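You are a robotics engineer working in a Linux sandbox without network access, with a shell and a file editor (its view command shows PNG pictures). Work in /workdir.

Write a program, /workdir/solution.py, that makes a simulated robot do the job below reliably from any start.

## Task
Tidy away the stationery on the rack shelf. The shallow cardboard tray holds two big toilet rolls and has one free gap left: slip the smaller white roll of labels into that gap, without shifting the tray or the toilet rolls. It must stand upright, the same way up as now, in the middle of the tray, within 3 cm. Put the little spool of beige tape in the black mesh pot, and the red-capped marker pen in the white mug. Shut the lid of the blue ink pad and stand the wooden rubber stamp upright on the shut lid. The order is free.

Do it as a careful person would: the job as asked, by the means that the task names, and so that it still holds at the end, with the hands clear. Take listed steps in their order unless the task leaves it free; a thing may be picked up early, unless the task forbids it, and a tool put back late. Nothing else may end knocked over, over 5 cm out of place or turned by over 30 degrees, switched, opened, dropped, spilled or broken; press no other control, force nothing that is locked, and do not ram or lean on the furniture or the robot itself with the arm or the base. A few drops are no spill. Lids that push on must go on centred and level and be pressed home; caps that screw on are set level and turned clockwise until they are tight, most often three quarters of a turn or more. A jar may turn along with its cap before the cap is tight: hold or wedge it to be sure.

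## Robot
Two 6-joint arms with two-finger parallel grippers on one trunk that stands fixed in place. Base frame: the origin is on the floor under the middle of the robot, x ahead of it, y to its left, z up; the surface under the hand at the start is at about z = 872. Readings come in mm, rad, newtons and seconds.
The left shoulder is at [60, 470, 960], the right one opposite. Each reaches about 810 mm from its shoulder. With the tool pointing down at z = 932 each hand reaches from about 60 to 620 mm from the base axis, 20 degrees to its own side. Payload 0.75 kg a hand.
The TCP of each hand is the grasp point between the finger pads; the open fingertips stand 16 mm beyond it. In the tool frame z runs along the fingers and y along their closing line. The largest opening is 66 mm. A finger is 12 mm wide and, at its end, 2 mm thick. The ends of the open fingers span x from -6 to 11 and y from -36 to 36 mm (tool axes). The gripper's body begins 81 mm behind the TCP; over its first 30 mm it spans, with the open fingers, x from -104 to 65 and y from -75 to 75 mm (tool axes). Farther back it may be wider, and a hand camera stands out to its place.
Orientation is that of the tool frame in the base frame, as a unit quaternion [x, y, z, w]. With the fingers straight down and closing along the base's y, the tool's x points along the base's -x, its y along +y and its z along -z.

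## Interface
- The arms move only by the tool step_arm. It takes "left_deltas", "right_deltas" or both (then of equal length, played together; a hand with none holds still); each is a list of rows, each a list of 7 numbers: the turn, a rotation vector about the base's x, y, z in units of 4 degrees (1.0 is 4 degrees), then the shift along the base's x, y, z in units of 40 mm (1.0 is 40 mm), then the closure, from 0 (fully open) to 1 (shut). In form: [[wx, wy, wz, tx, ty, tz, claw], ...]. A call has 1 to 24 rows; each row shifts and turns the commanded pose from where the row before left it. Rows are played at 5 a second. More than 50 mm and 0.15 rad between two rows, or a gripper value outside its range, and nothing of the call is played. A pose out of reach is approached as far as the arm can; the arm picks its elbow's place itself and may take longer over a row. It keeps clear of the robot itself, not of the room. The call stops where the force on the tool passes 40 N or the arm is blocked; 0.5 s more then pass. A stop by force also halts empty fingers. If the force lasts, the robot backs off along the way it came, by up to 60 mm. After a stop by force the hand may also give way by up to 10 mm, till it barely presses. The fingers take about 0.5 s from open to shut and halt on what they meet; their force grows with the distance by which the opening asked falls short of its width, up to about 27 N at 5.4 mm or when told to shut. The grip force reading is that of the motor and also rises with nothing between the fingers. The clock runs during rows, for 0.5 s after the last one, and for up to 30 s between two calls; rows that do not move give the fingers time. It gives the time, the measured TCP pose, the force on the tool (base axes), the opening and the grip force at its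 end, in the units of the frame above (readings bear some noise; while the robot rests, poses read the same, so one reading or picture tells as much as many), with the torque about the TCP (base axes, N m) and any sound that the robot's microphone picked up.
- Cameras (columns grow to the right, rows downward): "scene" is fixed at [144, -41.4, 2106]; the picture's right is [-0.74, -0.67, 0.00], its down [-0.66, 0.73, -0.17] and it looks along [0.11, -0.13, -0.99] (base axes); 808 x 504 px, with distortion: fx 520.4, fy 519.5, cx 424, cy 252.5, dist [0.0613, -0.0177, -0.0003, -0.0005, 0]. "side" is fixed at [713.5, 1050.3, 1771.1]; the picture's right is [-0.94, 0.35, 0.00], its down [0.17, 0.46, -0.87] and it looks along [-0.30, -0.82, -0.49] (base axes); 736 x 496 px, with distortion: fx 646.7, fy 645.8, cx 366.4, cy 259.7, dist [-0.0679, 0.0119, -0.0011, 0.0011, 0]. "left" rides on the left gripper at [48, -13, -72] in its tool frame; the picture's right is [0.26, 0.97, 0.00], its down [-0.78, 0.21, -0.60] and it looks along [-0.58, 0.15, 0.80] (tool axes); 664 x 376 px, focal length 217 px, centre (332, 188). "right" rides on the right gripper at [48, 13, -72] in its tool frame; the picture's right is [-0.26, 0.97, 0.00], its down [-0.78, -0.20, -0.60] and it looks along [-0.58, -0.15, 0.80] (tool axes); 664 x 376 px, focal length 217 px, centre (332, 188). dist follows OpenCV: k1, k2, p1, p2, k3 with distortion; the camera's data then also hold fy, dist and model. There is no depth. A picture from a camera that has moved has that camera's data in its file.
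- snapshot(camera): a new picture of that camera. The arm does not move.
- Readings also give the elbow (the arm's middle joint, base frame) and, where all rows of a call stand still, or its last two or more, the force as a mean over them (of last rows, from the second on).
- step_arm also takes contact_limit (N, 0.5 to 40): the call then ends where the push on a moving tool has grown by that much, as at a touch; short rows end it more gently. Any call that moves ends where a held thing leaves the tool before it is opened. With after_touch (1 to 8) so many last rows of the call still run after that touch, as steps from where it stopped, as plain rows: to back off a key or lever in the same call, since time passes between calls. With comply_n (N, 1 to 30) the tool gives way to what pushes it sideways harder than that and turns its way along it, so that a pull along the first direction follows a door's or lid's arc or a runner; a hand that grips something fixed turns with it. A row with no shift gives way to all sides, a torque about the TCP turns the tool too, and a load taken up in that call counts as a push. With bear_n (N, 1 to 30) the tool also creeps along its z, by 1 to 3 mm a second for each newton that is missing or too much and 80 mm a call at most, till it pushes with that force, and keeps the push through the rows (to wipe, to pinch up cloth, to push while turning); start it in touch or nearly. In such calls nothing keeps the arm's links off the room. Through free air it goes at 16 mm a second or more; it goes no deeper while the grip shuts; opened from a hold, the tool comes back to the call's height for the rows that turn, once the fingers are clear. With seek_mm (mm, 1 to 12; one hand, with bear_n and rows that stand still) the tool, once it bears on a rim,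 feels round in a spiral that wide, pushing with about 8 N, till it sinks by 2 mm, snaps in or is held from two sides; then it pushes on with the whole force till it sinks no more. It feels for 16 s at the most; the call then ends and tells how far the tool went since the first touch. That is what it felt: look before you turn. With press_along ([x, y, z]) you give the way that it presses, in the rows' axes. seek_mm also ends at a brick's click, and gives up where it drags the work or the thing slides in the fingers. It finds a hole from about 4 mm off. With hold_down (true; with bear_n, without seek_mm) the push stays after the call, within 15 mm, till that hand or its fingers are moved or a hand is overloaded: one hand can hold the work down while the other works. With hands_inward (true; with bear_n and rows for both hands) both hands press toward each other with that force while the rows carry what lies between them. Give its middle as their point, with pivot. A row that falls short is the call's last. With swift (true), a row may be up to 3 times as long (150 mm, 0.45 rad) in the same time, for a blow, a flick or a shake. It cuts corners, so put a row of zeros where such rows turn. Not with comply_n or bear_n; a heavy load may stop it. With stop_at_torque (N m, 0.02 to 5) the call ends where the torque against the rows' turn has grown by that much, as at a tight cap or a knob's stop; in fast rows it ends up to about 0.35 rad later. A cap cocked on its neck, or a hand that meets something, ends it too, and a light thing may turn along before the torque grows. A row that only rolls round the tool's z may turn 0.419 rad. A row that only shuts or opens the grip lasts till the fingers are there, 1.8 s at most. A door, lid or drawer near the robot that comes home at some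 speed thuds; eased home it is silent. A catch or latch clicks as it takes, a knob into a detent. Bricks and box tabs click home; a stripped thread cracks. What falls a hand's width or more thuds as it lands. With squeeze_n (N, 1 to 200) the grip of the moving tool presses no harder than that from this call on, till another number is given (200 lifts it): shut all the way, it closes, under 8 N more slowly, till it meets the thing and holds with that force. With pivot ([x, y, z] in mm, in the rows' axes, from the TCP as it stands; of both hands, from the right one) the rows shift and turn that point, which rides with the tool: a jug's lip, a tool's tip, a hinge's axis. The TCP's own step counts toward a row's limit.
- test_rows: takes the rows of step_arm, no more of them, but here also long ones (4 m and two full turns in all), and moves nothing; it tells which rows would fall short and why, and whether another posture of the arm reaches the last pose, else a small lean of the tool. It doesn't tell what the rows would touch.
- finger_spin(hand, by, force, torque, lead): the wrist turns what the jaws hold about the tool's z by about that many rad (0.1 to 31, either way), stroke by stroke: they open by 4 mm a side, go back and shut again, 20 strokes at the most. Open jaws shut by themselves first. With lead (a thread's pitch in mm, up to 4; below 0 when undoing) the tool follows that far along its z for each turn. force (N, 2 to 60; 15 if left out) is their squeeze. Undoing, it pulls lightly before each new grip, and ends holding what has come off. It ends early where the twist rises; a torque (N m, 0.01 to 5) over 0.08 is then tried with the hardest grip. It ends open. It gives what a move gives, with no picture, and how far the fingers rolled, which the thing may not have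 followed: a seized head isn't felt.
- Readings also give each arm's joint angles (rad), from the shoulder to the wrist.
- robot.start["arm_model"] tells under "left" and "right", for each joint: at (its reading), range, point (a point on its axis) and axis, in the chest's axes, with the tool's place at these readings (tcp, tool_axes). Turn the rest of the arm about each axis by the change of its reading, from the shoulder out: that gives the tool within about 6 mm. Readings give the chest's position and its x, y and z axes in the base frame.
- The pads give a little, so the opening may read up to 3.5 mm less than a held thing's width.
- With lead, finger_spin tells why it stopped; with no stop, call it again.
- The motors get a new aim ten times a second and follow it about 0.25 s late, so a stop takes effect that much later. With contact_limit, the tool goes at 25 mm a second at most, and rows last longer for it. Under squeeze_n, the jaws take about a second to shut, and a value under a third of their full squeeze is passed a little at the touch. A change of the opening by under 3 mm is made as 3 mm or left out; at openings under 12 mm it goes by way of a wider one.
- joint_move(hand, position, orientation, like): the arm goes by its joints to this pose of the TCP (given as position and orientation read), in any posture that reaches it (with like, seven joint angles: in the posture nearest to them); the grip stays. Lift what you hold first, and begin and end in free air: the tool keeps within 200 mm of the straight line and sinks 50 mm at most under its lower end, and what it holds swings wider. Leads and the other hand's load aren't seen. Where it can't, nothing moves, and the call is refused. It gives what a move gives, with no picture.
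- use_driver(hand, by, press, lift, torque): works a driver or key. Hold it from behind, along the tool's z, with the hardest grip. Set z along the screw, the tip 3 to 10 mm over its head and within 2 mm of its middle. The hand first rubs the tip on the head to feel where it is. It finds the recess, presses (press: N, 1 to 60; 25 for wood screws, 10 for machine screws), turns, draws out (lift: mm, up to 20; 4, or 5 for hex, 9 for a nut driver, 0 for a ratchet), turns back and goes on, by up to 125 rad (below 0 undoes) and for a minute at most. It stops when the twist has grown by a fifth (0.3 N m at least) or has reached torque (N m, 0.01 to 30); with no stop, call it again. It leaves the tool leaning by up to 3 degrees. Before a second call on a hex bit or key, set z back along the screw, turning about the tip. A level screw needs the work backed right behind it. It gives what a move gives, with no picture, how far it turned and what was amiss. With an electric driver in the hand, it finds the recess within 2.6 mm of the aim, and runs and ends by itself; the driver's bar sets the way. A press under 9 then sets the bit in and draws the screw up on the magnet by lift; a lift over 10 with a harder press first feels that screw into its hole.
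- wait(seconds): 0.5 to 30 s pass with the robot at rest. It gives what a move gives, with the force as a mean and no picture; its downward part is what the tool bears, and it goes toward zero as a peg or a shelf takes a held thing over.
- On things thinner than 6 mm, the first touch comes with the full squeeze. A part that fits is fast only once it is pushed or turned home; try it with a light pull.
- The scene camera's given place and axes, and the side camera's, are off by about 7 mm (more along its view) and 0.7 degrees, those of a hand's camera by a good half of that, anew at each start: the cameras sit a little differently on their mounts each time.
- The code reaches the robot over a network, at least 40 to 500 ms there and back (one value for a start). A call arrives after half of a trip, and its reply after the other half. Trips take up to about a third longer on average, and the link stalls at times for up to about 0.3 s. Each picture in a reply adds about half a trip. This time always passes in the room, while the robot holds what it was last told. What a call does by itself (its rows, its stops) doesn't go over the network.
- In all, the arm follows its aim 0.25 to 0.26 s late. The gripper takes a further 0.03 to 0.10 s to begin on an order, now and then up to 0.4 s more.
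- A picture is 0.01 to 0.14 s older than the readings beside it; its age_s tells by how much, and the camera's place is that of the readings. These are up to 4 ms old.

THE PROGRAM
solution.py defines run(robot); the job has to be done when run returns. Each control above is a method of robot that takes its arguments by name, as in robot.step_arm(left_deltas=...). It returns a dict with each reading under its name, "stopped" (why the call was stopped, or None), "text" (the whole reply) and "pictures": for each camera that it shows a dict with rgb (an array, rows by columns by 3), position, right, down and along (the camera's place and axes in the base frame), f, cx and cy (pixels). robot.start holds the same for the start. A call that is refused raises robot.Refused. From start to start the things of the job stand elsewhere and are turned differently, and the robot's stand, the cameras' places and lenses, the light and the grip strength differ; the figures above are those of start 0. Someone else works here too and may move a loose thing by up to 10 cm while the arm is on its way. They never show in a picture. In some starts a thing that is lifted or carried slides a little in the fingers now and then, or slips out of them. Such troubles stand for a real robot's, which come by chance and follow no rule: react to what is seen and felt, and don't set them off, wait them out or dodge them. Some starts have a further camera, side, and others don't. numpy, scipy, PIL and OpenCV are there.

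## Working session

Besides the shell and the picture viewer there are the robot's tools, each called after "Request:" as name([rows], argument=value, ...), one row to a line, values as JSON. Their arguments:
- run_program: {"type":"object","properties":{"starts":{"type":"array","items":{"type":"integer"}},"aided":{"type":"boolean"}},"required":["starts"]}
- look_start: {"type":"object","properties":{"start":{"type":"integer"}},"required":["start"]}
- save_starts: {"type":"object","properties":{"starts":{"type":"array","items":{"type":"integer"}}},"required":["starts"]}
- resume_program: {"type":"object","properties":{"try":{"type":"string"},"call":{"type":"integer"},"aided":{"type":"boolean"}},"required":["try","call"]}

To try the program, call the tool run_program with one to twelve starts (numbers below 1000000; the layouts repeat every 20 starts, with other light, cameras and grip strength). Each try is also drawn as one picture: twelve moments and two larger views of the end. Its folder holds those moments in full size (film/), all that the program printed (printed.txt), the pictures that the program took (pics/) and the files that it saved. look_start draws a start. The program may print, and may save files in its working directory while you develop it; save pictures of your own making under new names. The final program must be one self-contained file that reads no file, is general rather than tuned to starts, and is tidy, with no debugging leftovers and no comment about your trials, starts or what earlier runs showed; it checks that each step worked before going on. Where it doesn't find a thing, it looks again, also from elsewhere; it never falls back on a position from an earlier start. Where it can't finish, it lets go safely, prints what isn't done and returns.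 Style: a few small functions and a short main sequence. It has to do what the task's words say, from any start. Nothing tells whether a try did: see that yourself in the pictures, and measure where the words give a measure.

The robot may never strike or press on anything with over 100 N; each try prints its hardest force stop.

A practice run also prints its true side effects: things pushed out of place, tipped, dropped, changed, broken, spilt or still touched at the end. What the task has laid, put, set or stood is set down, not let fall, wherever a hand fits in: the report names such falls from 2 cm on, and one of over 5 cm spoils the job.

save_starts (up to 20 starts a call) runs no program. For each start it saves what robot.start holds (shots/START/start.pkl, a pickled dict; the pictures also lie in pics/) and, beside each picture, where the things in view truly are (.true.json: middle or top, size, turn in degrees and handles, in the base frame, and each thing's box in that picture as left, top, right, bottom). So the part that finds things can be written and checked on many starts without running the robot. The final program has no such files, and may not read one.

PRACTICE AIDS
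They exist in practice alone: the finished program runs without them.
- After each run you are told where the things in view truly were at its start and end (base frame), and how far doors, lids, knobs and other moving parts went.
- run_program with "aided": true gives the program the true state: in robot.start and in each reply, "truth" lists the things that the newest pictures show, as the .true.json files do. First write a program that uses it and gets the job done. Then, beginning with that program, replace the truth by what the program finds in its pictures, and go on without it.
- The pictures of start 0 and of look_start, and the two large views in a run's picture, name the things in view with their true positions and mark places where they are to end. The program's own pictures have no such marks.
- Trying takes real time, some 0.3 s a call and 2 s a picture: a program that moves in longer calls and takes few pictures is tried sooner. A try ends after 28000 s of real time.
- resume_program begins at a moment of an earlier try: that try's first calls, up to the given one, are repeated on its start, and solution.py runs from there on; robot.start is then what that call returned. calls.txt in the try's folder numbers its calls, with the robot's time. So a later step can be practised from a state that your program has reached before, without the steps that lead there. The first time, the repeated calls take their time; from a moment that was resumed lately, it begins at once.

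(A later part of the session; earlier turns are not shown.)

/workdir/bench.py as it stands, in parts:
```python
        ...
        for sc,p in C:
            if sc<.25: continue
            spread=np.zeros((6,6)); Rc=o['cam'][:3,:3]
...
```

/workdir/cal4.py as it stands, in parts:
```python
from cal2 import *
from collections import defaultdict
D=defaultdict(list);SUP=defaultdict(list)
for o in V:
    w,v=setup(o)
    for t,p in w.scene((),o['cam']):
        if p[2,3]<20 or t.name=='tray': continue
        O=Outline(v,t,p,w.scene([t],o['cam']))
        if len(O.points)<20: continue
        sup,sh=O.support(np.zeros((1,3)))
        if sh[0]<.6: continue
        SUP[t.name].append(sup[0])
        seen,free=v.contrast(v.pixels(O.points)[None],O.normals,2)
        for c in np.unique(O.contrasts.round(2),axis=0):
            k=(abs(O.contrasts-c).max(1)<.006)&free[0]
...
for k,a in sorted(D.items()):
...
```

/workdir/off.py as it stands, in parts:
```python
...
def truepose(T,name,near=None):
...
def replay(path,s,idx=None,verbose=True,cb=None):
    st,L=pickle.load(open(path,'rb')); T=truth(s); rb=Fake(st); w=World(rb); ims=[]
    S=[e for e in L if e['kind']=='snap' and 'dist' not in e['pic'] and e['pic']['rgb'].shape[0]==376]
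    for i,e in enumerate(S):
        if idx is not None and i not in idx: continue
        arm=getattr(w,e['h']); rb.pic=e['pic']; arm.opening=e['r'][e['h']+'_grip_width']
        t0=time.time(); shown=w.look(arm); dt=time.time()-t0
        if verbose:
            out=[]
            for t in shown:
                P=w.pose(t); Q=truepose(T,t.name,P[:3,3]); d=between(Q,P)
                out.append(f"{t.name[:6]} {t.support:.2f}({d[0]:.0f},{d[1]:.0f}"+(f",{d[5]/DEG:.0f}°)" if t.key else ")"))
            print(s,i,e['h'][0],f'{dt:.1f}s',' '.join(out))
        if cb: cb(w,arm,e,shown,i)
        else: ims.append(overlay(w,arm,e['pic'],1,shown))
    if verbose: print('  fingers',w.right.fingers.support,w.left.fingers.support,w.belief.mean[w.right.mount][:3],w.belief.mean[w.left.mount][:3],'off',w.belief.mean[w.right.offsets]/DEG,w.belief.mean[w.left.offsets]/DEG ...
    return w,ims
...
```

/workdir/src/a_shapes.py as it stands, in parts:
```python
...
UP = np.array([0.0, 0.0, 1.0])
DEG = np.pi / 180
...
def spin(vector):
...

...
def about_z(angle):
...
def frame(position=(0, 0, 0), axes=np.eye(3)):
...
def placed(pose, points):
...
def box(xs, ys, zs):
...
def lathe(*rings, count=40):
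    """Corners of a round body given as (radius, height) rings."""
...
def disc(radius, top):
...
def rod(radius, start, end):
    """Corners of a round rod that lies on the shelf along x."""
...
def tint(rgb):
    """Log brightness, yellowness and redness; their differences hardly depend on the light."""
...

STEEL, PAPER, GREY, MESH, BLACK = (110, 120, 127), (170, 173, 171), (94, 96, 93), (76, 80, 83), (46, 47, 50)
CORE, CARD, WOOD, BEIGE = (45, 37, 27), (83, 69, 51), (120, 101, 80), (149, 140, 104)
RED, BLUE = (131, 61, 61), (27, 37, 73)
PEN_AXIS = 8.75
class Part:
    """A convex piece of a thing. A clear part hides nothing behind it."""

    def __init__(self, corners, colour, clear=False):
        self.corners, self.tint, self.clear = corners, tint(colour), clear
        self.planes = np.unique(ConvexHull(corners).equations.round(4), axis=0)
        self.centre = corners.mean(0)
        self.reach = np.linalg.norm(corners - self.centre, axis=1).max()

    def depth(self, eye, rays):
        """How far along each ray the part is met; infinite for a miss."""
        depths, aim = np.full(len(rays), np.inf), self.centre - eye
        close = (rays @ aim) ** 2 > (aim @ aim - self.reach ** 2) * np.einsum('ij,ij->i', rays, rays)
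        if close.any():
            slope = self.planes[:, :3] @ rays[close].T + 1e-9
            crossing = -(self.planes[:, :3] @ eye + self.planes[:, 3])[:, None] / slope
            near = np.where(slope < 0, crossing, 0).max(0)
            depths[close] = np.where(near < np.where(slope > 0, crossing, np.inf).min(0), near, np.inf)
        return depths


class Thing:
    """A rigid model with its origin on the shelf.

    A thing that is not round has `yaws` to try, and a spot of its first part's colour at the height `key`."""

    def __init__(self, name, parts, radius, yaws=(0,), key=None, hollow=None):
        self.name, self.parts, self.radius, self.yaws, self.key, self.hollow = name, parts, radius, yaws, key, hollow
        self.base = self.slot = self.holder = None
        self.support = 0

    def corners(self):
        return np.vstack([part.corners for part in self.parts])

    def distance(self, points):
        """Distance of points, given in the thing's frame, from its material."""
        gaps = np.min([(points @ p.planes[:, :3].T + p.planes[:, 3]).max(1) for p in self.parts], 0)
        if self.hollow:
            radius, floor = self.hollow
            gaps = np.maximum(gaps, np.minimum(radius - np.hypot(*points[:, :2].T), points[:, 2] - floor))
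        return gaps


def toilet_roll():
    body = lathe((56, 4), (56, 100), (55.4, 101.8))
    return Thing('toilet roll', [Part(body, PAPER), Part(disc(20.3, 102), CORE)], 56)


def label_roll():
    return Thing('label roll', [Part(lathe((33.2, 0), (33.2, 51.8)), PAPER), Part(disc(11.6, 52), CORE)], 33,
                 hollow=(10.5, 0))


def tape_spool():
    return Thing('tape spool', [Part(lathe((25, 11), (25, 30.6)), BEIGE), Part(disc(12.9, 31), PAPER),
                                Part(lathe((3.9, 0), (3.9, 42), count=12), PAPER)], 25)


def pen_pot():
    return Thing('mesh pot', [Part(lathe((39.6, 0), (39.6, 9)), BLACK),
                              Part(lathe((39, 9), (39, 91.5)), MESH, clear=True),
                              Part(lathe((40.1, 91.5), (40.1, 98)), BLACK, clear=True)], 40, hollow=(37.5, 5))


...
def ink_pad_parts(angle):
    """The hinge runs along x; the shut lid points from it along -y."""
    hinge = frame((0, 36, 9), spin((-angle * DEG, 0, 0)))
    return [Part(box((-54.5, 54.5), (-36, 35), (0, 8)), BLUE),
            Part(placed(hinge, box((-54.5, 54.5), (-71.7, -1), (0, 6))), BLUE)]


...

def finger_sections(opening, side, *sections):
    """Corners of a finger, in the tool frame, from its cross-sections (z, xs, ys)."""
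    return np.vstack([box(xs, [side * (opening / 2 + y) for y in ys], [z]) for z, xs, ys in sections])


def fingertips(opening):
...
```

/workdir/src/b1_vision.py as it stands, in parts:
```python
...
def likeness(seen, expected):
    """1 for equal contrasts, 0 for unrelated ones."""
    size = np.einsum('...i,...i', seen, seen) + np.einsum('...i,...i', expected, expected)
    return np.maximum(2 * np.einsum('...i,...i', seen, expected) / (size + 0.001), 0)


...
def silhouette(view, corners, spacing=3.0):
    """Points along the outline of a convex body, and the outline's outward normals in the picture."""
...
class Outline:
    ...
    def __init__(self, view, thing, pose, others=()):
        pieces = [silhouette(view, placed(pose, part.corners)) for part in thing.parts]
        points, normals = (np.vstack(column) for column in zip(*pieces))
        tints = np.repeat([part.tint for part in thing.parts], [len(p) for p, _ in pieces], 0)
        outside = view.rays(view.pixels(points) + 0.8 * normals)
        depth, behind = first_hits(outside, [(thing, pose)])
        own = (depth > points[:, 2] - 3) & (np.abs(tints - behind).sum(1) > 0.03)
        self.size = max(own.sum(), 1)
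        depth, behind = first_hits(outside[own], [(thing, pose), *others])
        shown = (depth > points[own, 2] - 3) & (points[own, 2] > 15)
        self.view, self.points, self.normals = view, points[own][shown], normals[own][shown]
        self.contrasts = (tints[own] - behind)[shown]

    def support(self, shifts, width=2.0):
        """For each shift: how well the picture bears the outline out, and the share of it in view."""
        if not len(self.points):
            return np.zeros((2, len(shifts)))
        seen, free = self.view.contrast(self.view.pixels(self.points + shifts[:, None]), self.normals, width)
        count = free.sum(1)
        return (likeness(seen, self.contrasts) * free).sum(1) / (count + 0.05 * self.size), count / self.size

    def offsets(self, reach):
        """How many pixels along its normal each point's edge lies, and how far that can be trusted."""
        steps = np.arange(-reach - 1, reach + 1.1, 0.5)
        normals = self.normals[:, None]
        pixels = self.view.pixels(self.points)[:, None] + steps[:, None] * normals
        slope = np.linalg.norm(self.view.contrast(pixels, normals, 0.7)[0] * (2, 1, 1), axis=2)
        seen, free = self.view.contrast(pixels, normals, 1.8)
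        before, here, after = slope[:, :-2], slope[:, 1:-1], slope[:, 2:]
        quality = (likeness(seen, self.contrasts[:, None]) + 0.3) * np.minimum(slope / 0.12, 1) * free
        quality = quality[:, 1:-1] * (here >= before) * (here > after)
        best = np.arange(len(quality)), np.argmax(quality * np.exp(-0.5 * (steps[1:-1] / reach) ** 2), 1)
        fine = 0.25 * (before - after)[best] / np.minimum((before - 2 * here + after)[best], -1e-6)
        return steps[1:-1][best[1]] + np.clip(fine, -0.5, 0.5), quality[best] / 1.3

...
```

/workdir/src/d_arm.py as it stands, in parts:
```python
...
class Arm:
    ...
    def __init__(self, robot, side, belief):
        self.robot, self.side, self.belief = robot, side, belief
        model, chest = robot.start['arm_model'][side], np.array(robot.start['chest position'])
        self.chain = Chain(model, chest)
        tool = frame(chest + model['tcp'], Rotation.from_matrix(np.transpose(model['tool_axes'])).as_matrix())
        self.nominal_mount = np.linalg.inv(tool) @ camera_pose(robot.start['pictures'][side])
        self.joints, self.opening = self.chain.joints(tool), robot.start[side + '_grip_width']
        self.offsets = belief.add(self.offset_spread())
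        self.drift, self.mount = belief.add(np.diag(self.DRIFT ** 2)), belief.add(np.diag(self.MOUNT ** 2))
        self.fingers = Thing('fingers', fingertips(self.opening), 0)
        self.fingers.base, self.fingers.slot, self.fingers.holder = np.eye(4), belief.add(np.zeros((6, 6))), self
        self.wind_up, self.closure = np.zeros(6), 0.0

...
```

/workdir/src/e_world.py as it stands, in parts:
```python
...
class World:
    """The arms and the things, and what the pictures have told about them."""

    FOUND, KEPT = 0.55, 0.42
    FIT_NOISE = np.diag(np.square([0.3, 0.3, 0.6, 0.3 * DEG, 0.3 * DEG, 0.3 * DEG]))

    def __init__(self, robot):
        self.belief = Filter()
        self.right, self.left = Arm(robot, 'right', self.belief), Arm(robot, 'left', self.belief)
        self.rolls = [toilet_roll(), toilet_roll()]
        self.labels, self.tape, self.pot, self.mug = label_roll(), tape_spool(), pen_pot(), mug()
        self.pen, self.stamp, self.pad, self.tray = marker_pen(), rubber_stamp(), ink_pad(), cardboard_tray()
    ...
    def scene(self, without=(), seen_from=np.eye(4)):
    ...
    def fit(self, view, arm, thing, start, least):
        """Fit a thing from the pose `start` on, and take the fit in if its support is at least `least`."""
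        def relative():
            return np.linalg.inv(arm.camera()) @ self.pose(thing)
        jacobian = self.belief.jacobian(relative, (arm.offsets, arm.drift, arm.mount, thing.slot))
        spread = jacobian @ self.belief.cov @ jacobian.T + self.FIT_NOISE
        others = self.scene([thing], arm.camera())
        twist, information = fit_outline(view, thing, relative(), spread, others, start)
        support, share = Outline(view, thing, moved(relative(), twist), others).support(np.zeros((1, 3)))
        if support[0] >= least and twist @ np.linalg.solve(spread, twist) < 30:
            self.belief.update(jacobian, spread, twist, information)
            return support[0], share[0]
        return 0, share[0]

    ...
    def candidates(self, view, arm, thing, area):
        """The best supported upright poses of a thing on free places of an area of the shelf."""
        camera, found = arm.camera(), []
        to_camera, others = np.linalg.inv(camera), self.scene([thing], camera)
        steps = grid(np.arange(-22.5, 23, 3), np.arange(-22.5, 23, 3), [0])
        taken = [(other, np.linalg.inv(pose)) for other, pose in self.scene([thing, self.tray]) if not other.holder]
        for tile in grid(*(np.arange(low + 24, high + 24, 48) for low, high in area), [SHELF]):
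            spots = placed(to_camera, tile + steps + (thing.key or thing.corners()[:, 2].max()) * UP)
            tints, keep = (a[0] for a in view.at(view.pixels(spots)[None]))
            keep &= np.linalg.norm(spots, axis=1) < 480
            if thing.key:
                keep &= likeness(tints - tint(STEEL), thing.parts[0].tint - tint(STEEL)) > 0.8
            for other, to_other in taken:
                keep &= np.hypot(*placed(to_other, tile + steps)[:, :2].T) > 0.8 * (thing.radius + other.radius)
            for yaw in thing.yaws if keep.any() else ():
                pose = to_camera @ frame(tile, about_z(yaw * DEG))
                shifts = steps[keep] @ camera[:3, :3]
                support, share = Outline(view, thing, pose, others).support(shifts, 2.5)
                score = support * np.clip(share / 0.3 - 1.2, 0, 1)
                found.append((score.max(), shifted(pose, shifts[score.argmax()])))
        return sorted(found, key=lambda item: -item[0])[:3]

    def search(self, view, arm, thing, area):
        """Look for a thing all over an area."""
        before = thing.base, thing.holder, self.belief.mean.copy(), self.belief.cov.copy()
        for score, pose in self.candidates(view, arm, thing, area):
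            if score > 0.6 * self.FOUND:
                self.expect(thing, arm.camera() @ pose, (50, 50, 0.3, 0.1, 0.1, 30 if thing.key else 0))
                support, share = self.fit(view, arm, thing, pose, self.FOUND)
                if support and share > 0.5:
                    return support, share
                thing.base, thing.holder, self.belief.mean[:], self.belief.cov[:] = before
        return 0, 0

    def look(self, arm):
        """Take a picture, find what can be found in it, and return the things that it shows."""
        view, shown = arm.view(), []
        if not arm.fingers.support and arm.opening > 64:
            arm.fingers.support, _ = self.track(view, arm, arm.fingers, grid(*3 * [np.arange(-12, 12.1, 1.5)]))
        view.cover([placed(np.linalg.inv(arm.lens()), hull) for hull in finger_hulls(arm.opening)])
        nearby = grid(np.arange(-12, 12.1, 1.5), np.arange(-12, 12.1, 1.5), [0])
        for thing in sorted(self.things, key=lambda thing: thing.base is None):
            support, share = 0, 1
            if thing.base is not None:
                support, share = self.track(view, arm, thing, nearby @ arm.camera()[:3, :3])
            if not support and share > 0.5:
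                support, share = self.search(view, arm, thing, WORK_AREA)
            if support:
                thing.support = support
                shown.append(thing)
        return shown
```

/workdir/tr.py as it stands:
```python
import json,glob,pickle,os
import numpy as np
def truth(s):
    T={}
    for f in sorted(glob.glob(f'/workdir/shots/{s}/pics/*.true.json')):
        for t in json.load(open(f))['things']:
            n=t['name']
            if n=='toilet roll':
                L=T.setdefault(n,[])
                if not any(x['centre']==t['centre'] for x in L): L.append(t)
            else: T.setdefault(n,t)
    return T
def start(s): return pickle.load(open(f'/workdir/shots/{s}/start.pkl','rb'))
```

View /workdir/my/a.png

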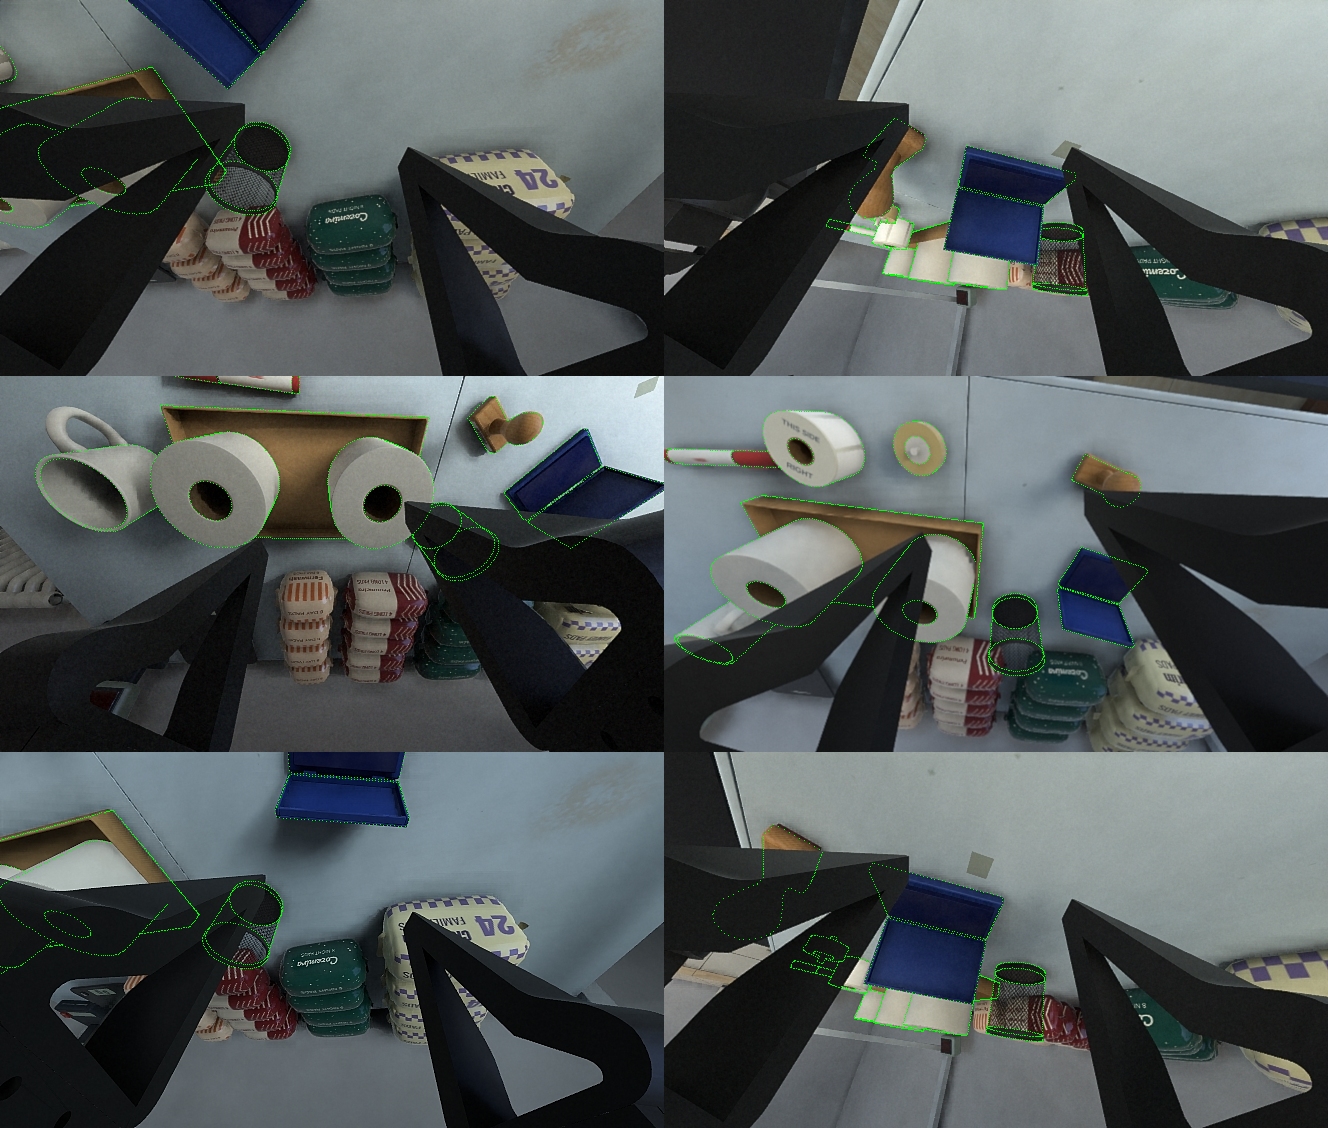

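```bash
cd /workdir && python - <<'EOF'
s=open('src/a_shapes.py').read()
s=s.replace('''A clear part hides nothing behind it."""''','''A clear part hides nothing; an unlined one shows no outline of its own."""''')
s=s.replace('''clear=False):
        self.corners, self.tint, self.clear = corners, tint(colour), clear''','''clear=False, lined=True):
        self.corners, self.tint, self.clear, self.lined = corners, tint(colour), clear, lined''')
s=s.replace('''    body = lathe((56, 4), (56, 100), (55.4, 101.8))
    return Thing('toilet roll', [Part(body, PAPER), Part(disc(20.3, 102), CORE)], 56)''','''    body, floor = lathe((56, 4), (56, 100), (55.4, 101.8)), lathe((88, 0), (88, 4), count=12)
    return Thing('toilet roll', [Part(body, PAPER), Part(disc(20.3, 102), CORE), Part(floor, CARD, lined=False)], 56)''')
s=s.replace("MESH, clear=True),","MESH, clear=True, lined=False),")
s=s.replace("(-36, 35), (0, 8)","(-36, 36), (0, 8.5)").replace("(-71.7, -1)","(-71.7, 0.5)")
open('src/a_shapes.py','w').write(s)
s=open('src/b1_vision.py').read()
s=s.replace('''        pieces = [silhouette(view, placed(pose, part.corners)) for part in thing.parts]''','''        parts = [part for part in thing.parts if part.lined]
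        pieces = [silhouette(view, placed(pose, part.corners)) for part in parts]''')
s=s.replace("[part.tint for part in thing.parts]","[part.tint for part in parts]")
s=s.replace('''    """1 for equal contrasts, 0 for unrelated ones."""''','''    """1 for equal contrasts, 0 for unrelated ones, -1 for opposite ones."""''')
s=s.replace("return np.maximum(2 * np.einsum('...i,...i', seen, expected) / (size + 0.001), 0)","return 2 * np.einsum('...i,...i', seen, expected) / (size + 0.001)")
s=s.replace("(likeness(seen, self.contrasts[:, None]) + 0.3)","(likeness(seen, self.contrasts[:, None]).clip(0) + 0.3)")
s=s.replace('''        count = free.sum(1)
        return (likeness(seen, self.contrasts) * free)''','''        count, match = free.sum(1), likeness(seen, self.contrasts)
        return (match * np.abs(match) * free)''')
open('src/b1_vision.py','w').write(s)
EOF
sed -i 's/if sc<.25: continue/if sc<.15: continue/' bench.py
export OMP_NUM_THREADS=1; python cal4.py | tail -8; time (python bench.py 0 toilet label mug mesh tape stamp & python bench.py 0 marker ink; wait)
```

```text
toilet roll 61 [0.25 0.6  0.76 0.85]
mug 31 [0.34 0.41 0.55 0.63]
marker pen 28 [0.69 0.74 0.8  0.83]
stamp 33 [0.57 0.64 0.79 0.88]
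label roll 31 [0.43 0.63 0.78 0.83]
ink pad 39 [0.5  0.6  0.82 0.89]
mesh pot 39 [0.46 0.55 0.63 0.7 ]
tape spool 37 [0.76 0.82 0.88 0.91]
ink pad 0.78s true 36 [0.   0.   0.   0.67 0.84] false ['0.55@39[392.  11.]', '0.51@21[369.  61.]', '0.48@24[468.  49.]', '0.44@71[392.  48.]', '0.41@33[350.  17.]']
marker pen 1.12s true 26 [0.62 0.72 0.73 0.77 0.81] false ['0.65@77[ 320. -388.]', '0.40@12[ 673. -101.]', '0.36@84[ 388. -436.]', '0.35@4[717. -61.]', '0.34@40[ 446. -508.]']
toilet roll 0.49s true 48 [0.   0.31 0.5  0.59 0.67] false ['0.41@92[ 424. -213.]', '0.39@93[ 391. -212.]', '0.35@85[ 510. -176.]', '0.27@87[511. 164.]', '0.21@89[640. 289.]']
label roll 0.32s true 31 [0.   0.53 0.63 0.67 0.74] false ['0.55@40[ 628. -536.]', '0.40@8[ 544. -620.]', '0.38@48[ 541. -630.]', '0.35@90[641. 229.]', '0.34@31[622. 182.]']
mug 0.47s true 32 [0.   0.18 0.34 0.41 0.53] false ['0.29@92[719. -59.]', '0.29@63[689. 156.]', '0.28@36[ 686. -245.]', '0.27@76[ 650. -242.]', '0.27@72[ 647. -261.]']
mesh pot 0.36s true 37 [0.46 0.51 0.56 0.6  0.64] false ['0.36@27[ 469. -530.]', '0.34@59[ 524. -566.]', '0.34@18[ 619. -557.]', '0.32@19[ 539. -559.]', '0.32@43[ 701. -515.]']
tape spool 0.27s true 38 [0.32 0.78 0.82 0.86 0.88] false ['0.34@10[ 427. -435.]', '0.33@2[ 427. -412.]', '0.32@63[ 450. -203.]', '0.30@24[ 694. -101.]', '0.28@52[570. 159.]']
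stamp 0.58s true 33 [0.   0.58 0.64 0.73 0.81] false ['0.60@0[427. -99.]', '0.58@8[ 404. -421.]', '0.57@16[ 404. -407.]', '0.56@40[ 405. -406.]', '0.55@32[ 423. -373.]']
real	4m16.167s
user	7m21.181s
sys	0m0.304s
```

```bash
cd /workdir && cat >> bench.py <<'EOF'
    print('   low',[f'{x[1]:.2f}/{x[0]:.2f}@{x[3]}' for x in sorted(a,key=lambda x:x[1]) if x[0]>.65][:7])
EOF
export OMP_NUM_THREADS=1; time (python bench.py 1 toilet label mug stamp & python bench.py 1 ink tape; wait)
```

```text
ink pad 0.82s true 36 [0.   0.   0.28 0.69 0.84] false ['0.55@39[392.  11.]', '0.51@21[369.  61.]', '0.48@24[468.  49.]', '0.44@71[392.  48.]', '0.41@33[350.  17.]']
   low ['0.00/0.76@21', '0.00/0.71@52', '0.00/0.66@56', '0.00/0.68@69', '0.57/1.00@47', '0.59/0.70@36', '0.61/0.76@60']
tape spool 0.28s true 38 [0.51 0.78 0.82 0.86 0.88] false ['0.30@24[ 694. -101.]', '0.26@36[ 713. -223.]', '0.26@71[ 696. -109.]', '0.25@76[ 671. -224.]', '0.24@68[702. -70.]']
   low ['0.51/0.78@93', '0.77/0.78@66', '0.79/0.67@87', '0.82/0.85@50', '0.82/1.00@26', '0.83/1.00@9', '0.84/1.00@58']
toilet roll 0.44s true 48 [0.   0.32 0.5  0.59 0.67] false ['0.48@92[ 425. -216.]', '0.44@93[ 391. -211.]', '0.35@85[ 510. -176.]', '0.30@87[514. 167.]', '0.21@89[640. 289.]']
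   low ['0.00/1.00@92', '0.00/1.00@93', '0.25/0.82@85', '0.45/1.00@91', '0.48/1.00@84', '0.51/0.80@52', '0.56/0.73@19']
label roll 0.33s true 31 [0.   0.53 0.63 0.71 0.78] false ['0.35@90[641. 229.]', '0.34@31[622. 182.]', '0.34@36[ 684. -243.]', '0.33@63[689. 151.]', '0.32@44[ 674. -184.]']
   low ['0.00/1.00@93', '0.47/1.00@26', '0.59/0.79@10', '0.63/1.00@50', '0.65/1.00@2', '0.67/0.66@34', '0.68/1.00@42']
mug 0.44s true 32 [0.   0.18 0.34 0.43 0.54] false ['0.38@85[574. -84.]', '0.29@92[719. -59.]', '0.29@63[689. 156.]', '0.28@36[ 686. -245.]', '0.27@76[ 650. -242.]']
   low ['0.00/1.00@92', '0.00/1.00@93', '0.32/1.00@42', '0.34/1.00@66', '0.38/1.00@43', '0.39/1.00@10', '0.39/1.00@74']
stamp 0.68s true 33 [0.57 0.64 0.67 0.74 0.81] false ['0.39@18[ 286. -174.]', '0.38@80[ 422. -209.]', '0.38@48[ 418. -288.]', '0.36@36[684. -51.]', '0.34@16[ 709. -330.]']
   low ['0.57/1.00@5', '0.64/0.92@87', '0.64/1.00@7', '0.66/0.83@9', '0.69/1.00@85', '0.70/0.69@70', '0.70/1.00@24']
real	3m15.373s
user	5m5.864s
sys	0m0.292s
```

```bash
cd /workdir && python - <<'EOF'
from off import *
from collections import defaultdict
D=defaultdict(list)
for s in range(20):
    T=truth(s)
    for k,t in T.items():
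        if isinstance(t,list) or 'size' not in t or 'centre' not in t: continue
        P=placed(frame(t['centre'],about_z(t['yaw']*DEG)),box(*[(-a/2,a/2) for a in t['size']]))
        D[k].append(np.r_[P.min(0),P.max(0)])
    c=lambda n:truepose(T,n)[:2,3]
    pen=truepose(T,'marker pen'); pm=placed(pen,(43.5,0,0))[:2]
    print(s,'pen',pm.round(),T['marker pen']['yaw'],'mug',c('mug').round(),'pot',c('mesh pot'),'stamp',c('stamp'),'pad',c('ink pad'),T['ink pad']['yaw'],'| stampL %.0f padL %.0f stampR %.0f padR %.0f'%(np.linalg.norm(c('stamp')-(60,470)),np.linalg.norm(c('ink pad')-(60,470)),np.linalg.norm(c('stamp')-(60,-470)),np.linalg.norm(c('ink pad')-(60,-470))))
for k,a in D.items():
    a=np.array(a); print(k,len(a),a.min(0)[:3].round(),a.max(0)[3:].round())
EOF
```

```text
0 pen [ 361. -442.] -179.0 mug [ 423. -569.] pot [549. -18.] stamp [279.  -6.] pad [383. 101.] 87.0 | stampL 524 padL 490 stampR 513 padR 656
1 pen [ 387. -517.] -22.0 mug [ 557. -516.] pot [537. -21.] stamp [ 426. -100.] pad [367. 123.] 154.0 | stampL 677 padL 463 stampR 520 padR 668
2 pen [ 274. -516.] 87.0 mug [ 477. -518.] pot [552. -27.] stamp [379.  -5.] pad [388. 122.] 150.0 | stampL 572 padL 478 stampR 564 padR 677
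3 pen [ 293. -632.] 53.0 mug [ 549. -620.] pot [546. -46.] stamp [271. -89.] pad [376. 124.] -105.0 | stampL 597 padL 469 stampR 436 padR 673
4 pen [ 399. -560.] 138.0 mug [ 545. -540.] pot [556. -24.] stamp [392. -70.] pad [428.  74.] 51.0 | stampL 634 padL 541 stampR 520 padR 657
5 pen [ 338. -511.] -5.0 mug [ 516. -555.] pot [562. -16.] stamp [ 285. -150.] pad [364.  71.] -158.0 | stampL 660 padL 502 stampR 391 padR 621
6 pen [ 405. -551.] -83.0 mug [ 503. -576.] pot [540. -62.] stamp [303. -54.] pad [367.  23.] 11.0 | stampL 578 padL 542 stampR 482 padR 581
7 pen [ 359. -388.] -94.0 mug [ 471. -537.] pot [ 541. -103.] stamp [397. -76.] pad [460.  52.] -37.0 | stampL 642 padL 579 stampR 518 padR 658
8 pen [ 313. -517.] -25.0 mug [ 532. -566.] pot [533. -31.] stamp [350. -85.] pad [309. 147.] -131.0 | stampL 626 padL 408 stampR 482 padR 665
9 pen [ 312. -447.] -171.0 mug [ 459. -506.] pot [536. -17.] stamp [244.   1.] pad [355.  42.] -151.0 | stampL 504 padL 520 stampR 506 padR 591
10 pen [ 366. -577.] 40.0 mug [ 543. -578.] pot [561. -28.] stamp [ 273. -106.] pad [423. 167.] 152.0 | stampL 614 padL 473 stampR 422 padR 733
11 pen [ 386. -529.] -160.0 mug [ 632. -533.] pot [554. -54.] stamp [ 340. -110.] pad [510. 137.] 112.0 | stampL 644 padL 560 stampR 456 padR 756
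12 pen [ 362. -638.] 87.0 mug [ 545. -629.] pot [545. -57.] stamp [291. -40.] pad [478. 111.] -175.0 | stampL 560 padL 551 stampR 488 padR 716
13 pen [ 301. -555.] 91.0 mug [ 508. -561.] pot [582. -12.] stamp [350. -86.] pad [439.  89.] 130.0 | stampL 627 padL 537 stampR 481 padR 675
14 pen [ 393. -521.] -172.0 mug [ 572. -578.] pot [526. -30.] stamp [303. -81.] pad [357.  98.] 125.0 | stampL 602 padL 476 stampR 459 padR 641
15 pen [ 307. -468.] 128.0 mug [ 560. -503.] pot [539. -48.] stamp [ 342. -172.] pad [359.  72.] -155.0 | stampL 701 padL 498 stampR 410 padR 619
16 pen [ 324. -415.] 96.0 mug [ 598. -509.] pot [528. -30.] stamp [288.  33.] pad [430.  90.] -101.0 | stampL 493 padL 530 stampR 552 padR 671
17 pen [ 340. -450.] -90.0 mug [ 510. -489.] pot [550. -30.] stamp [300. -80.] pad [384.  30.] -90.0 | stampL 600 padL 546 stampR 458 padR 596
18 pen [ 300. -464.] -36.0 mug [ 434. -551.] pot [575. -40.] stamp [287. -86.] pad [395. 146.] 112.0 | stampL 601 padL 466 stampR 446 padR 701
19 pen [ 341. -551.] 8.0 mug [ 610. -571.] pot [547. -25.] stamp [311. -67.] pad [414. 135.] -172.0 | stampL 593 padL 487 stampR 475 padR 701
label roll 20 [ 224. -401.  872.] [ 403. -238.  924.]
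tape roll on its spool 20 [ 229. -291.  872.] [378. -77. 914.]
pen pot 20 [ 480. -149.  872.] [631.  39. 970.]
marker pen 20 [ 240. -706.  872.] [ 461. -320.  890.]
mug 20 [ 359. -712.  872.] [ 674. -431.  966.]
rubber stamp 20 [ 226. -203.  872.] [459.  67. 950.]
ink pad 20 [246. -25. 872.] [564. 225. 886.]
cardboard tray 20 [ 364. -492.  872.] [ 602. -100.  902.]
family pad pack 9 [555. 163. 872.] [677. 375. 976.]
day pad pack 10 [ 604. -371.  872.] [ 692. -200.  956.]
long pad pack 2 [ 633. -244.  872.] [685. -73. 954.]
```

```bash
cd /workdir && python - <<'EOF'
s=open('src/a_shapes.py').read()
i=s.index('class Thing:'); j=s.index('def finger_sections')
s=s[:i]+'''class Thing:
    """A rigid model with its origin on the shelf.

    `clarity` is the support that a picture of it usually gives. A thing that is not round has `yaws` to try,
    and its first part's colour at the height `key`. `solids` and `hollow` tell where a hand cannot go."""

    def __init__(self, name, parts, clarity=0.8, yaws=(0,), key=None, solids=None, hollow=None):
        self.name, self.parts, self.clarity, self.yaws, self.key = name, parts, clarity, yaws, key
        self.solids, self.hollow = solids, hollow
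        self.base = self.slot = self.holder = None

    def corners(self):
        return np.vstack([part.corners for part in self.solids or self.parts])

    def distance(self, points):
        """Distance of points, given in the thing's frame, from its material."""
        gaps = np.min([(p.planes[:, :3] @ points.T + p.planes[:, 3:]).max(0) for p in self.solids or self.parts], 0)
        if self.hollow:
            radius, floor = self.hollow
            gaps = np.maximum(gaps, np.minimum(radius - np.hypot(*points[:, :2].T), points[:, 2] - floor))
        return gaps


def toilet_roll():
    body = Part(lathe((56, 4), (56, 100), (55.4, 101.8)), PAPER)
    floor = Part(lathe((88, 0), (88, 4), count=12), CARD, lined=False)
    return Thing('toilet roll', [body, Part(disc(20.3, 102), CORE), floor], 0.68, solids=[body])


def label_roll():
    return Thing('label roll', [Part(lathe((33.2, 0), (33.2, 51.8)), PAPER), Part(disc(11.6, 52), CORE)], 0.75)


def tape_spool():
    return Thing('tape spool', [Part(lathe((25, 11), (25, 30.6)), BEIGE), Part(disc(12.9, 31), PAPER),
                                Part(lathe((3.9, 0), (3.9, 42), count=12), PAPER)], 0.82)


def pen_pot():
    foot, rim = Part(lathe((39.6, 0), (39.6, 9)), BLACK), Part(lathe((40.1, 91.5), (40.1, 98)), BLACK, clear=True)
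    return Thing('mesh pot', [foot, rim], 0.62, solids=[Part(lathe((40, 0), (40, 98)), BLACK)], hollow=(37.5, 5))


def mug():
    body = Part(lathe((35, 0), (38, 6), (39.4, 94.8)), PAPER)
    any_handle = Part(lathe((50, 20), (77, 45), (77, 70), (60, 86), count=16), PAPER)
    return Thing('mug', [body, Part(disc(35.7, 95), GREY)], 0.52, solids=[body, any_handle], hollow=(34.5, 10))


def marker_pen():
    """The origin is under the middle of the cap, and x points to the tail."""
    parts = [Part(rod(8.6, -23, 24.4), RED), Part(rod(8.25, 24.4, 103.4), PAPER), Part(rod(8, 103.4, 110.6), RED)]
    return Thing('marker pen', parts, yaws=range(0, 360, 5), key=PEN_AXIS)


def rubber_stamp():
    block = np.vstack([box((-30.2, 30.2), (-14.3, 14.3), (3, 15.5)), box((-29, 29), (-13, 13), [17])])
    knob = lathe((7.6, 38), (13, 51), (15.2, 57), (15.5, 62), (14.5, 67.5), (11, 72.5), (4.6, 76.8), count=20)
    neck = lathe((7, 17), (7.6, 38), count=12)
    return Thing('stamp', [Part(c, WOOD) for c in (block, knob, neck)], yaws=range(0, 180, 15), key=62)


def lid_frame(angle):
    """The ink pad's hinge runs along x; the shut lid points from it along -y."""
    return frame((0, 36, 9), spin((-angle * DEG, 0, 0)))


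def ink_pad_parts(angle):
    return [Part(box((-54.5, 54.5), (-36, 36), (0, 8.5)), BLUE),
            Part(placed(lid_frame(angle), box((-54.5, 54.5), (-71.7, 0.5), (0, 6))), BLUE)]


def ink_pad():
    return Thing('ink pad', ink_pad_parts(100), yaws=range(0, 360, 8), key=9)


def cardboard_tray():
    walls = [box(xs, ys, (0, 30)) for xs, ys in (((-150, 150), (-80, -77)), ((-150, 150), (77, 80)),
                                                 ((-150, -147), (-80, 80)), ((147, 150), (-80, 80)))]
    return Thing('tray', [Part(c, CARD) for c in walls + [box((-150, 150), (-80, 80), (0, 4))]])


'''+s[j:]
s=s.replace("STEEL, PAPER, GREY, MESH, BLACK = (110, 120, 127), (170, 173, 171), (94, 96, 93), (76, 80, 83), (46, 47, 50)","STEEL, PAPER, GREY, BLACK = (110, 120, 127), (170, 173, 171), (94, 96, 93), (46, 47, 50)")
open('src/a_shapes.py','w').write(s)
s=open('src/d_arm.py').read()
s=s.replace("Thing('fingers', fingertips(self.opening), 0)","Thing('fingers', fingertips(self.opening), 0.6)")
s=s.replace("self.wind_up, self.closure = np.zeros(6), 0.0","self.wind_up, self.closure, self.calibrated = np.zeros(6), 0.0, False")
open('src/d_arm.py','w').write(s)
s=open('src/e_world.py').read()
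s=s.replace("FOUND, KEPT = 0.55, 0.42","FOUND, KEPT = 0.76, 0.55")
s=s.replace("support[0] >= least and","support[0] >= least * thing.clarity and")
s=s.replace("[(other, np.linalg.inv(pose)) for other, pose in self.scene([thing, self.tray]) if not other.holder]","[(other, np.linalg.inv(pose)) for other, pose in self.scene([thing]) if not other.holder]")
s=s.replace("keep &= np.hypot(*placed(to_other, tile + steps)[:, :2].T) > 0.8 * (thing.radius + other.radius)","if keep.any() and not (other is self.tray and thing in self.rolls):\n                    keep &= other.distance(placed(to_other, tile + steps + 2 * UP)) > 5")
s=s.replace("score > 0.6 * self.FOUND","score > 0.35 * thing.clarity")
s=s.replace("share > 0.5:\n                    return","share > 0.65:\n                    return")
s=s.replace("if not arm.fingers.support and arm.opening > 64:\n            arm.fingers.support, _ =","if not arm.calibrated and arm.opening > 64:\n            arm.calibrated, _ =")
open('src/e_world.py','w').write(s)
s=open('off.py').read()
s=s.replace("w.right.fingers.support,w.left.fingers.support","w.right.calibrated,w.left.calibrated")
open('off.py','w').write(s)
EOF
export OMP_NUM_THREADS=1; time (python off.py 1 3 5 7 9 > my/o1 & python off.py 11 12 13 15 16 > my/o2; wait); cat my/o1 my/o2 | grep -v '^[0-9]* [3467] '
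```

```text
1 0 r 6.5s toilet 0.84(-3,-2) toilet 0.81(0,-2) mug 0.61(-6,-3) stamp 0.75(2,-1,-1°)
1 1 r 2.3s toilet 0.83(-1,-2) toilet 0.75(-1,-2) label  0.83(-1,-2) marker 0.76(-1,-0,-1°)
1 2 r 1.1s toilet 0.65(-1,-2) label  0.65(-1,-1) mug 0.45(-2,-2) marker 0.83(-2,-1,-1°)
1 5 r 0.8s toilet 0.70(-1,-1) toilet 0.70(-1,-1) ink pa 0.63(-2,-2,0°) label  0.82(-1,-1) mug 0.42(-1,-2) mesh p 0.70(-1,-1) marker 0.78(-1,-1,-1°) stamp 0.57(-0,-1,-1°) tape s 0.91(-1,-1)
  fingers 0.3889002724299355 0.5256712171766493 [ 4.24  1.81 -5.57] [ 5.8  -0.58  3.5 ] off [-0.    0.4  -0.73 -0.42  0.67 -1.37] [ 0.9  -0.28 -0.03 -3.24 -0.81  0.46] missing []
3 0 r 4.7s toilet 0.83(10,0) toilet 0.76(-4,0) mug 0.55(29,8)
3 1 r 3.8s toilet 0.70(6,1) toilet 0.69(1,2) label  0.76(4,-5) tape s 0.82(-1,-5) marker 0.71(11,-4,1°) stamp 0.62(-4,-4,2°)
3 2 r 0.8s toilet 0.59(7,2) label  0.58(6,-0) mug 0.40(10,3) tape s 0.60(3,-0) marker 0.76(8,0,1°)
3 5 r 0.8s toilet 0.64(7,2) label  0.81(6,-0) mesh p 0.56(1,4) tape s 0.88(4,0) stamp 0.83(2,1,1°)
  fingers 0.4355719430106027 0.47664012606181794 [-2.39 -0.5   2.59] [-1.21 -0.95  2.8 ] off [ 1.19  0.17 -0.44 -2.49 -2.4   4.96] [ 0.1   0.34 -0.24  0.11 -0.22  0.35] missing []
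5 0 r 6.6s toilet 0.85(1,-3) toilet 0.85(-1,-2) mug 0.60(5,-1)
5 1 r 5.5s toilet 0.77(3,-1) toilet 0.73(2,-1) label  0.82(3,-3) tape s 0.90(2,-2) marker 0.79(4,-1,0°) stamp 0.87(1,-1,-180°)
5 2 r 1.0s toilet 0.61(4,-1) label  0.72(4,-1) mug 0.54(5,-0) tape s 0.90(3,-0) marker 0.81(4,1,0°) stamp 0.83(3,1,180°)
5 5 r 0.4s toilet 0.64(5,-2) toilet 0.62(5,-1) ink pa 0.84(5,-2,1°) label  0.83(5,-2) mug 0.53(6,-2) mesh p 0.56(4,-1) tape s 0.92(4,-1) marker 0.78(5,-1,0°) stamp 0.87(5,-1,180°)
  fingers 0.42303142850361175 0.5138597034272694 [ 0.04 -3.29  4.7 ] [-2.67  1.22 -2.21] off [ 0.73  0.5  -0.84 -0.65 -0.85  1.89] [-0.62  1.17 -1.76  2.74  1.91 -3.6 ] missing []
7 0 r 9.2s toilet 0.78(-5,2) toilet 0.78(-1,2) mug 0.55(-8,3) stamp 0.67(1,5,0°)
7 1 r 3.2s toilet 0.70(-3,2) toilet 0.67(-2,3) mug 0.55(-4,3) label  0.74(-2,3) mesh p 0.59(-2,3) tape s 0.87(-2,3) marker 0.78(-2,3,-0°)
7 2 r 0.3s toilet 0.68(-2,3) label  0.47(-2,4) mug 0.45(-4,3) tape s 0.82(-2,4) marker 0.83(-1,3,-0°)
7 5 r 0.2s toilet 0.71(-1,4) ink pa 0.82(-1,6,-0°) label  0.79(-2,3) mesh p 0.57(-2,5) tape s 0.88(-2,4) marker 0.74(-1,4,-0°) stamp 0.83(-2,5,1°)
  fingers 0.5063491700187562 0.4751565721299913 [ 0.98 -1.03  1.61] [-5.23  1.05 10.19] off [-1.08  0.31 -0.9   3.06  0.69 -2.18] [-1.87  0.32 -0.32  4.94  0.29 -3.04] missing []
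9 0 r 6.2s toilet 0.80(-2,4) mug 0.59(7,4)
9 1 r 4.9s toilet 0.81(-5,2) mug 0.70(-3,2) toilet 0.69(-7,2) label  0.78(-5,1) tape s 0.90(-6,0) marker 0.79(-4,-1,1°) stamp 0.83(-9,-1,-179°)
9 2 r 0.5s label  0.69(-5,1) mug 0.55(-4,2) tape s 0.87(-6,1) marker 0.84(-4,-1,-0°)
9 5 r 1.2s toilet 0.73(-5,0) toilet 0.64(-5,1) label  0.81(-5,0) mug 0.56(-4,1) mesh p 0.65(-6,1) tape s 0.92(-5,0) marker 0.76(-4,-1,-0°) stamp 0.85(-6,1,-180°)
  fingers 0.4422781505281963 0.44494613768562435 [ 5.74  3.79 -3.71] [-8.74  5.37  6.29] off [ 0.58  0.06 -0.43 -1.1   1.19  0.67] [ 0.82  0.43 -1.03 -1.47  2.61  2.04] missing []
11 0 r 7.5s toilet 0.84(-7,-4) toilet 0.82(11,-4)
11 1 r 5.1s toilet 0.79(2,-4) toilet 0.71(8,-4) label  0.85(4,2) mesh p 0.64(13,-6) tape s 0.91(8,2) marker 0.81(-2,-1,-1°)
11 2 r 1.5s toilet 0.69(5,-4) label  0.68(5,0) tape s 0.88(8,0) marker 0.80(2,-2,-1°)
11 5 r 2.5s toilet 0.79(5,-3) label  0.84(5,-0) mesh p 0.61(10,-4) tape s 0.92(7,0) ink pa 0.82(11,-3,-1°) stamp 0.89(9,-1,177°)
  fingers 0.3962962135436043 0.5461913214789497 [ 1.57 -0.77 -0.27] [ 3.2  -0.38  2.25] off [-0.6   0.24 -0.95  2.58 -0.38 -3.53] [ 0.05  0.24 -1.17  0.87  1.41  3.36] missing []
12 0 r 6.0s toilet 0.84(4,4) toilet 0.77(-7,4) mug 0.56(16,8) marker 0.73(13,-3,3°)
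12 1 r 2.8s toilet 0.76(-2,3) toilet 0.62(-5,4) marker 0.78(-1,0,0°) label  0.78(-3,1) tape s 0.86(-5,1) stamp 0.79(-7,1,1°)
12 2 r 0.8s toilet 0.64(-2,4) label  0.63(-3,3) mug 0.53(0,4) tape s 0.82(-4,3) marker 0.81(-2,2,-0°)
12 5 r 1.3s toilet 0.60(-2,3) label  0.82(-3,2) mug 0.67(-0,3) mesh p 0.58(-5,4) tape s 0.90(-4,3) stamp 0.85(-4,4,1°)
  fingers 0.46261717781187994 0.4849375770205543 [ 3.26 -1.84  0.48] [0.37 0.1  4.37] off [-0.43  0.29 -0.79  1.43  0.95  3.18] [-1.22 -0.27  0.64  3.18 -0.48 -0.19] missing []
13 0 r 6.4s toilet 0.78(-12,-4) toilet 0.74(1,-4) mug 0.47(-23,-2)
13 1 r 3.5s toilet 0.65(-1,-1) mug 0.49(-5,-2) label  0.74(-1,1) tape s 0.85(0,1) marker 0.82(-4,1,-2°)
13 2 r 1.4s toilet 0.72(-1,-2) toilet 0.60(-0,-1) label  0.46(-1,0) mug 0.39(-4,-2) tape s 0.84(0,0) marker 0.86(-3,-0,-1°)
13 5 r 1.5s toilet 0.71(-1,-1) ink pa 0.78(-0,0,-0°) label  0.82(-1,-0) mesh p 0.60(2,-1) tape s 0.91(-0,0) stamp 0.87(1,1,0°)
  fingers 0.45989203074621776 0.5072585817367311 [ 2.   -0.17 -3.51] [2.04 3.88 2.49] off [-0.46 -0.06 -0.48  1.35  0.12 -5.3 ] [ 0.36  0.34 -0.97 -0.44  1.2  -2.14] missing []
15 0 r 6.7s toilet 0.82(-5,-1)
15 1 r 5.2s toilet 0.78(-5,-2) toilet 0.68(-5,-2) label  0.76(-4,-2) tape s 0.88(-5,-2) marker 0.83(-5,-3,-0°)
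15 2 r 1.9s toilet 0.65(-4,-2) label  0.45(-4,-2) tape s 0.77(-5,-2) marker 0.86(-4,-3,-0°)
15 5 r 2.9s toilet 0.71(-4,-1) toilet 0.67(-5,-0) label  0.83(-5,-1) mug 0.36(-3,-1) mesh p 0.61(-6,0) tape s 0.88(-6,-1) marker 0.68(-5,-2,0°) stamp 0.79(-5,-1,0°)
  fingers 0.3947657933310857 0.3432932656908792 [-2.32 -4.07  7.89] [ 5.7  -3.33 -5.21] off [ 1.03  0.19 -0.46 -2.62  1.3  -1.93] [-0.65  0.85 -1.78  1.67  2.53  0.7 ] missing []
16 0 r 6.7s toilet 0.84(-5,2) toilet 0.81(-3,2)
16 1 r 5.5s toilet 0.86(-6,2) toilet 0.74(-5,2) label  0.84(-6,3) tape s 0.90(-5,3) marker 0.82(-8,2,-1°) stamp 0.87(-4,2,-1°)
16 2 r 1.7s toilet 0.56(-8,1) label  0.70(-8,2) tape s 0.87(-8,1) marker 0.82(-10,1,-1°) mug 0.40(-11,1)
16 5 r 2.1s toilet 0.74(-9,2) toilet 0.71(-9,2) label  0.81(-9,2) mesh p 0.60(-8,2) tape s 0.91(-9,2) marker 0.70(-10,1,-1°) stamp 0.88(-9,2,-0°) ink pa 0.85(-6,2,-1°)
  fingers 0.4133426121303013 0.519760979546441 [-4.2  -5.04  8.36] [3.94 2.44 0.06] off [-0.64  0.33 -0.62  0.69  2.72 -1.19] [ 0.19 -0.62  0.51 -1.5  -0.75  1.52] missing []
real	1m40.515s
user	3m5.126s
sys	0m0.770s
```

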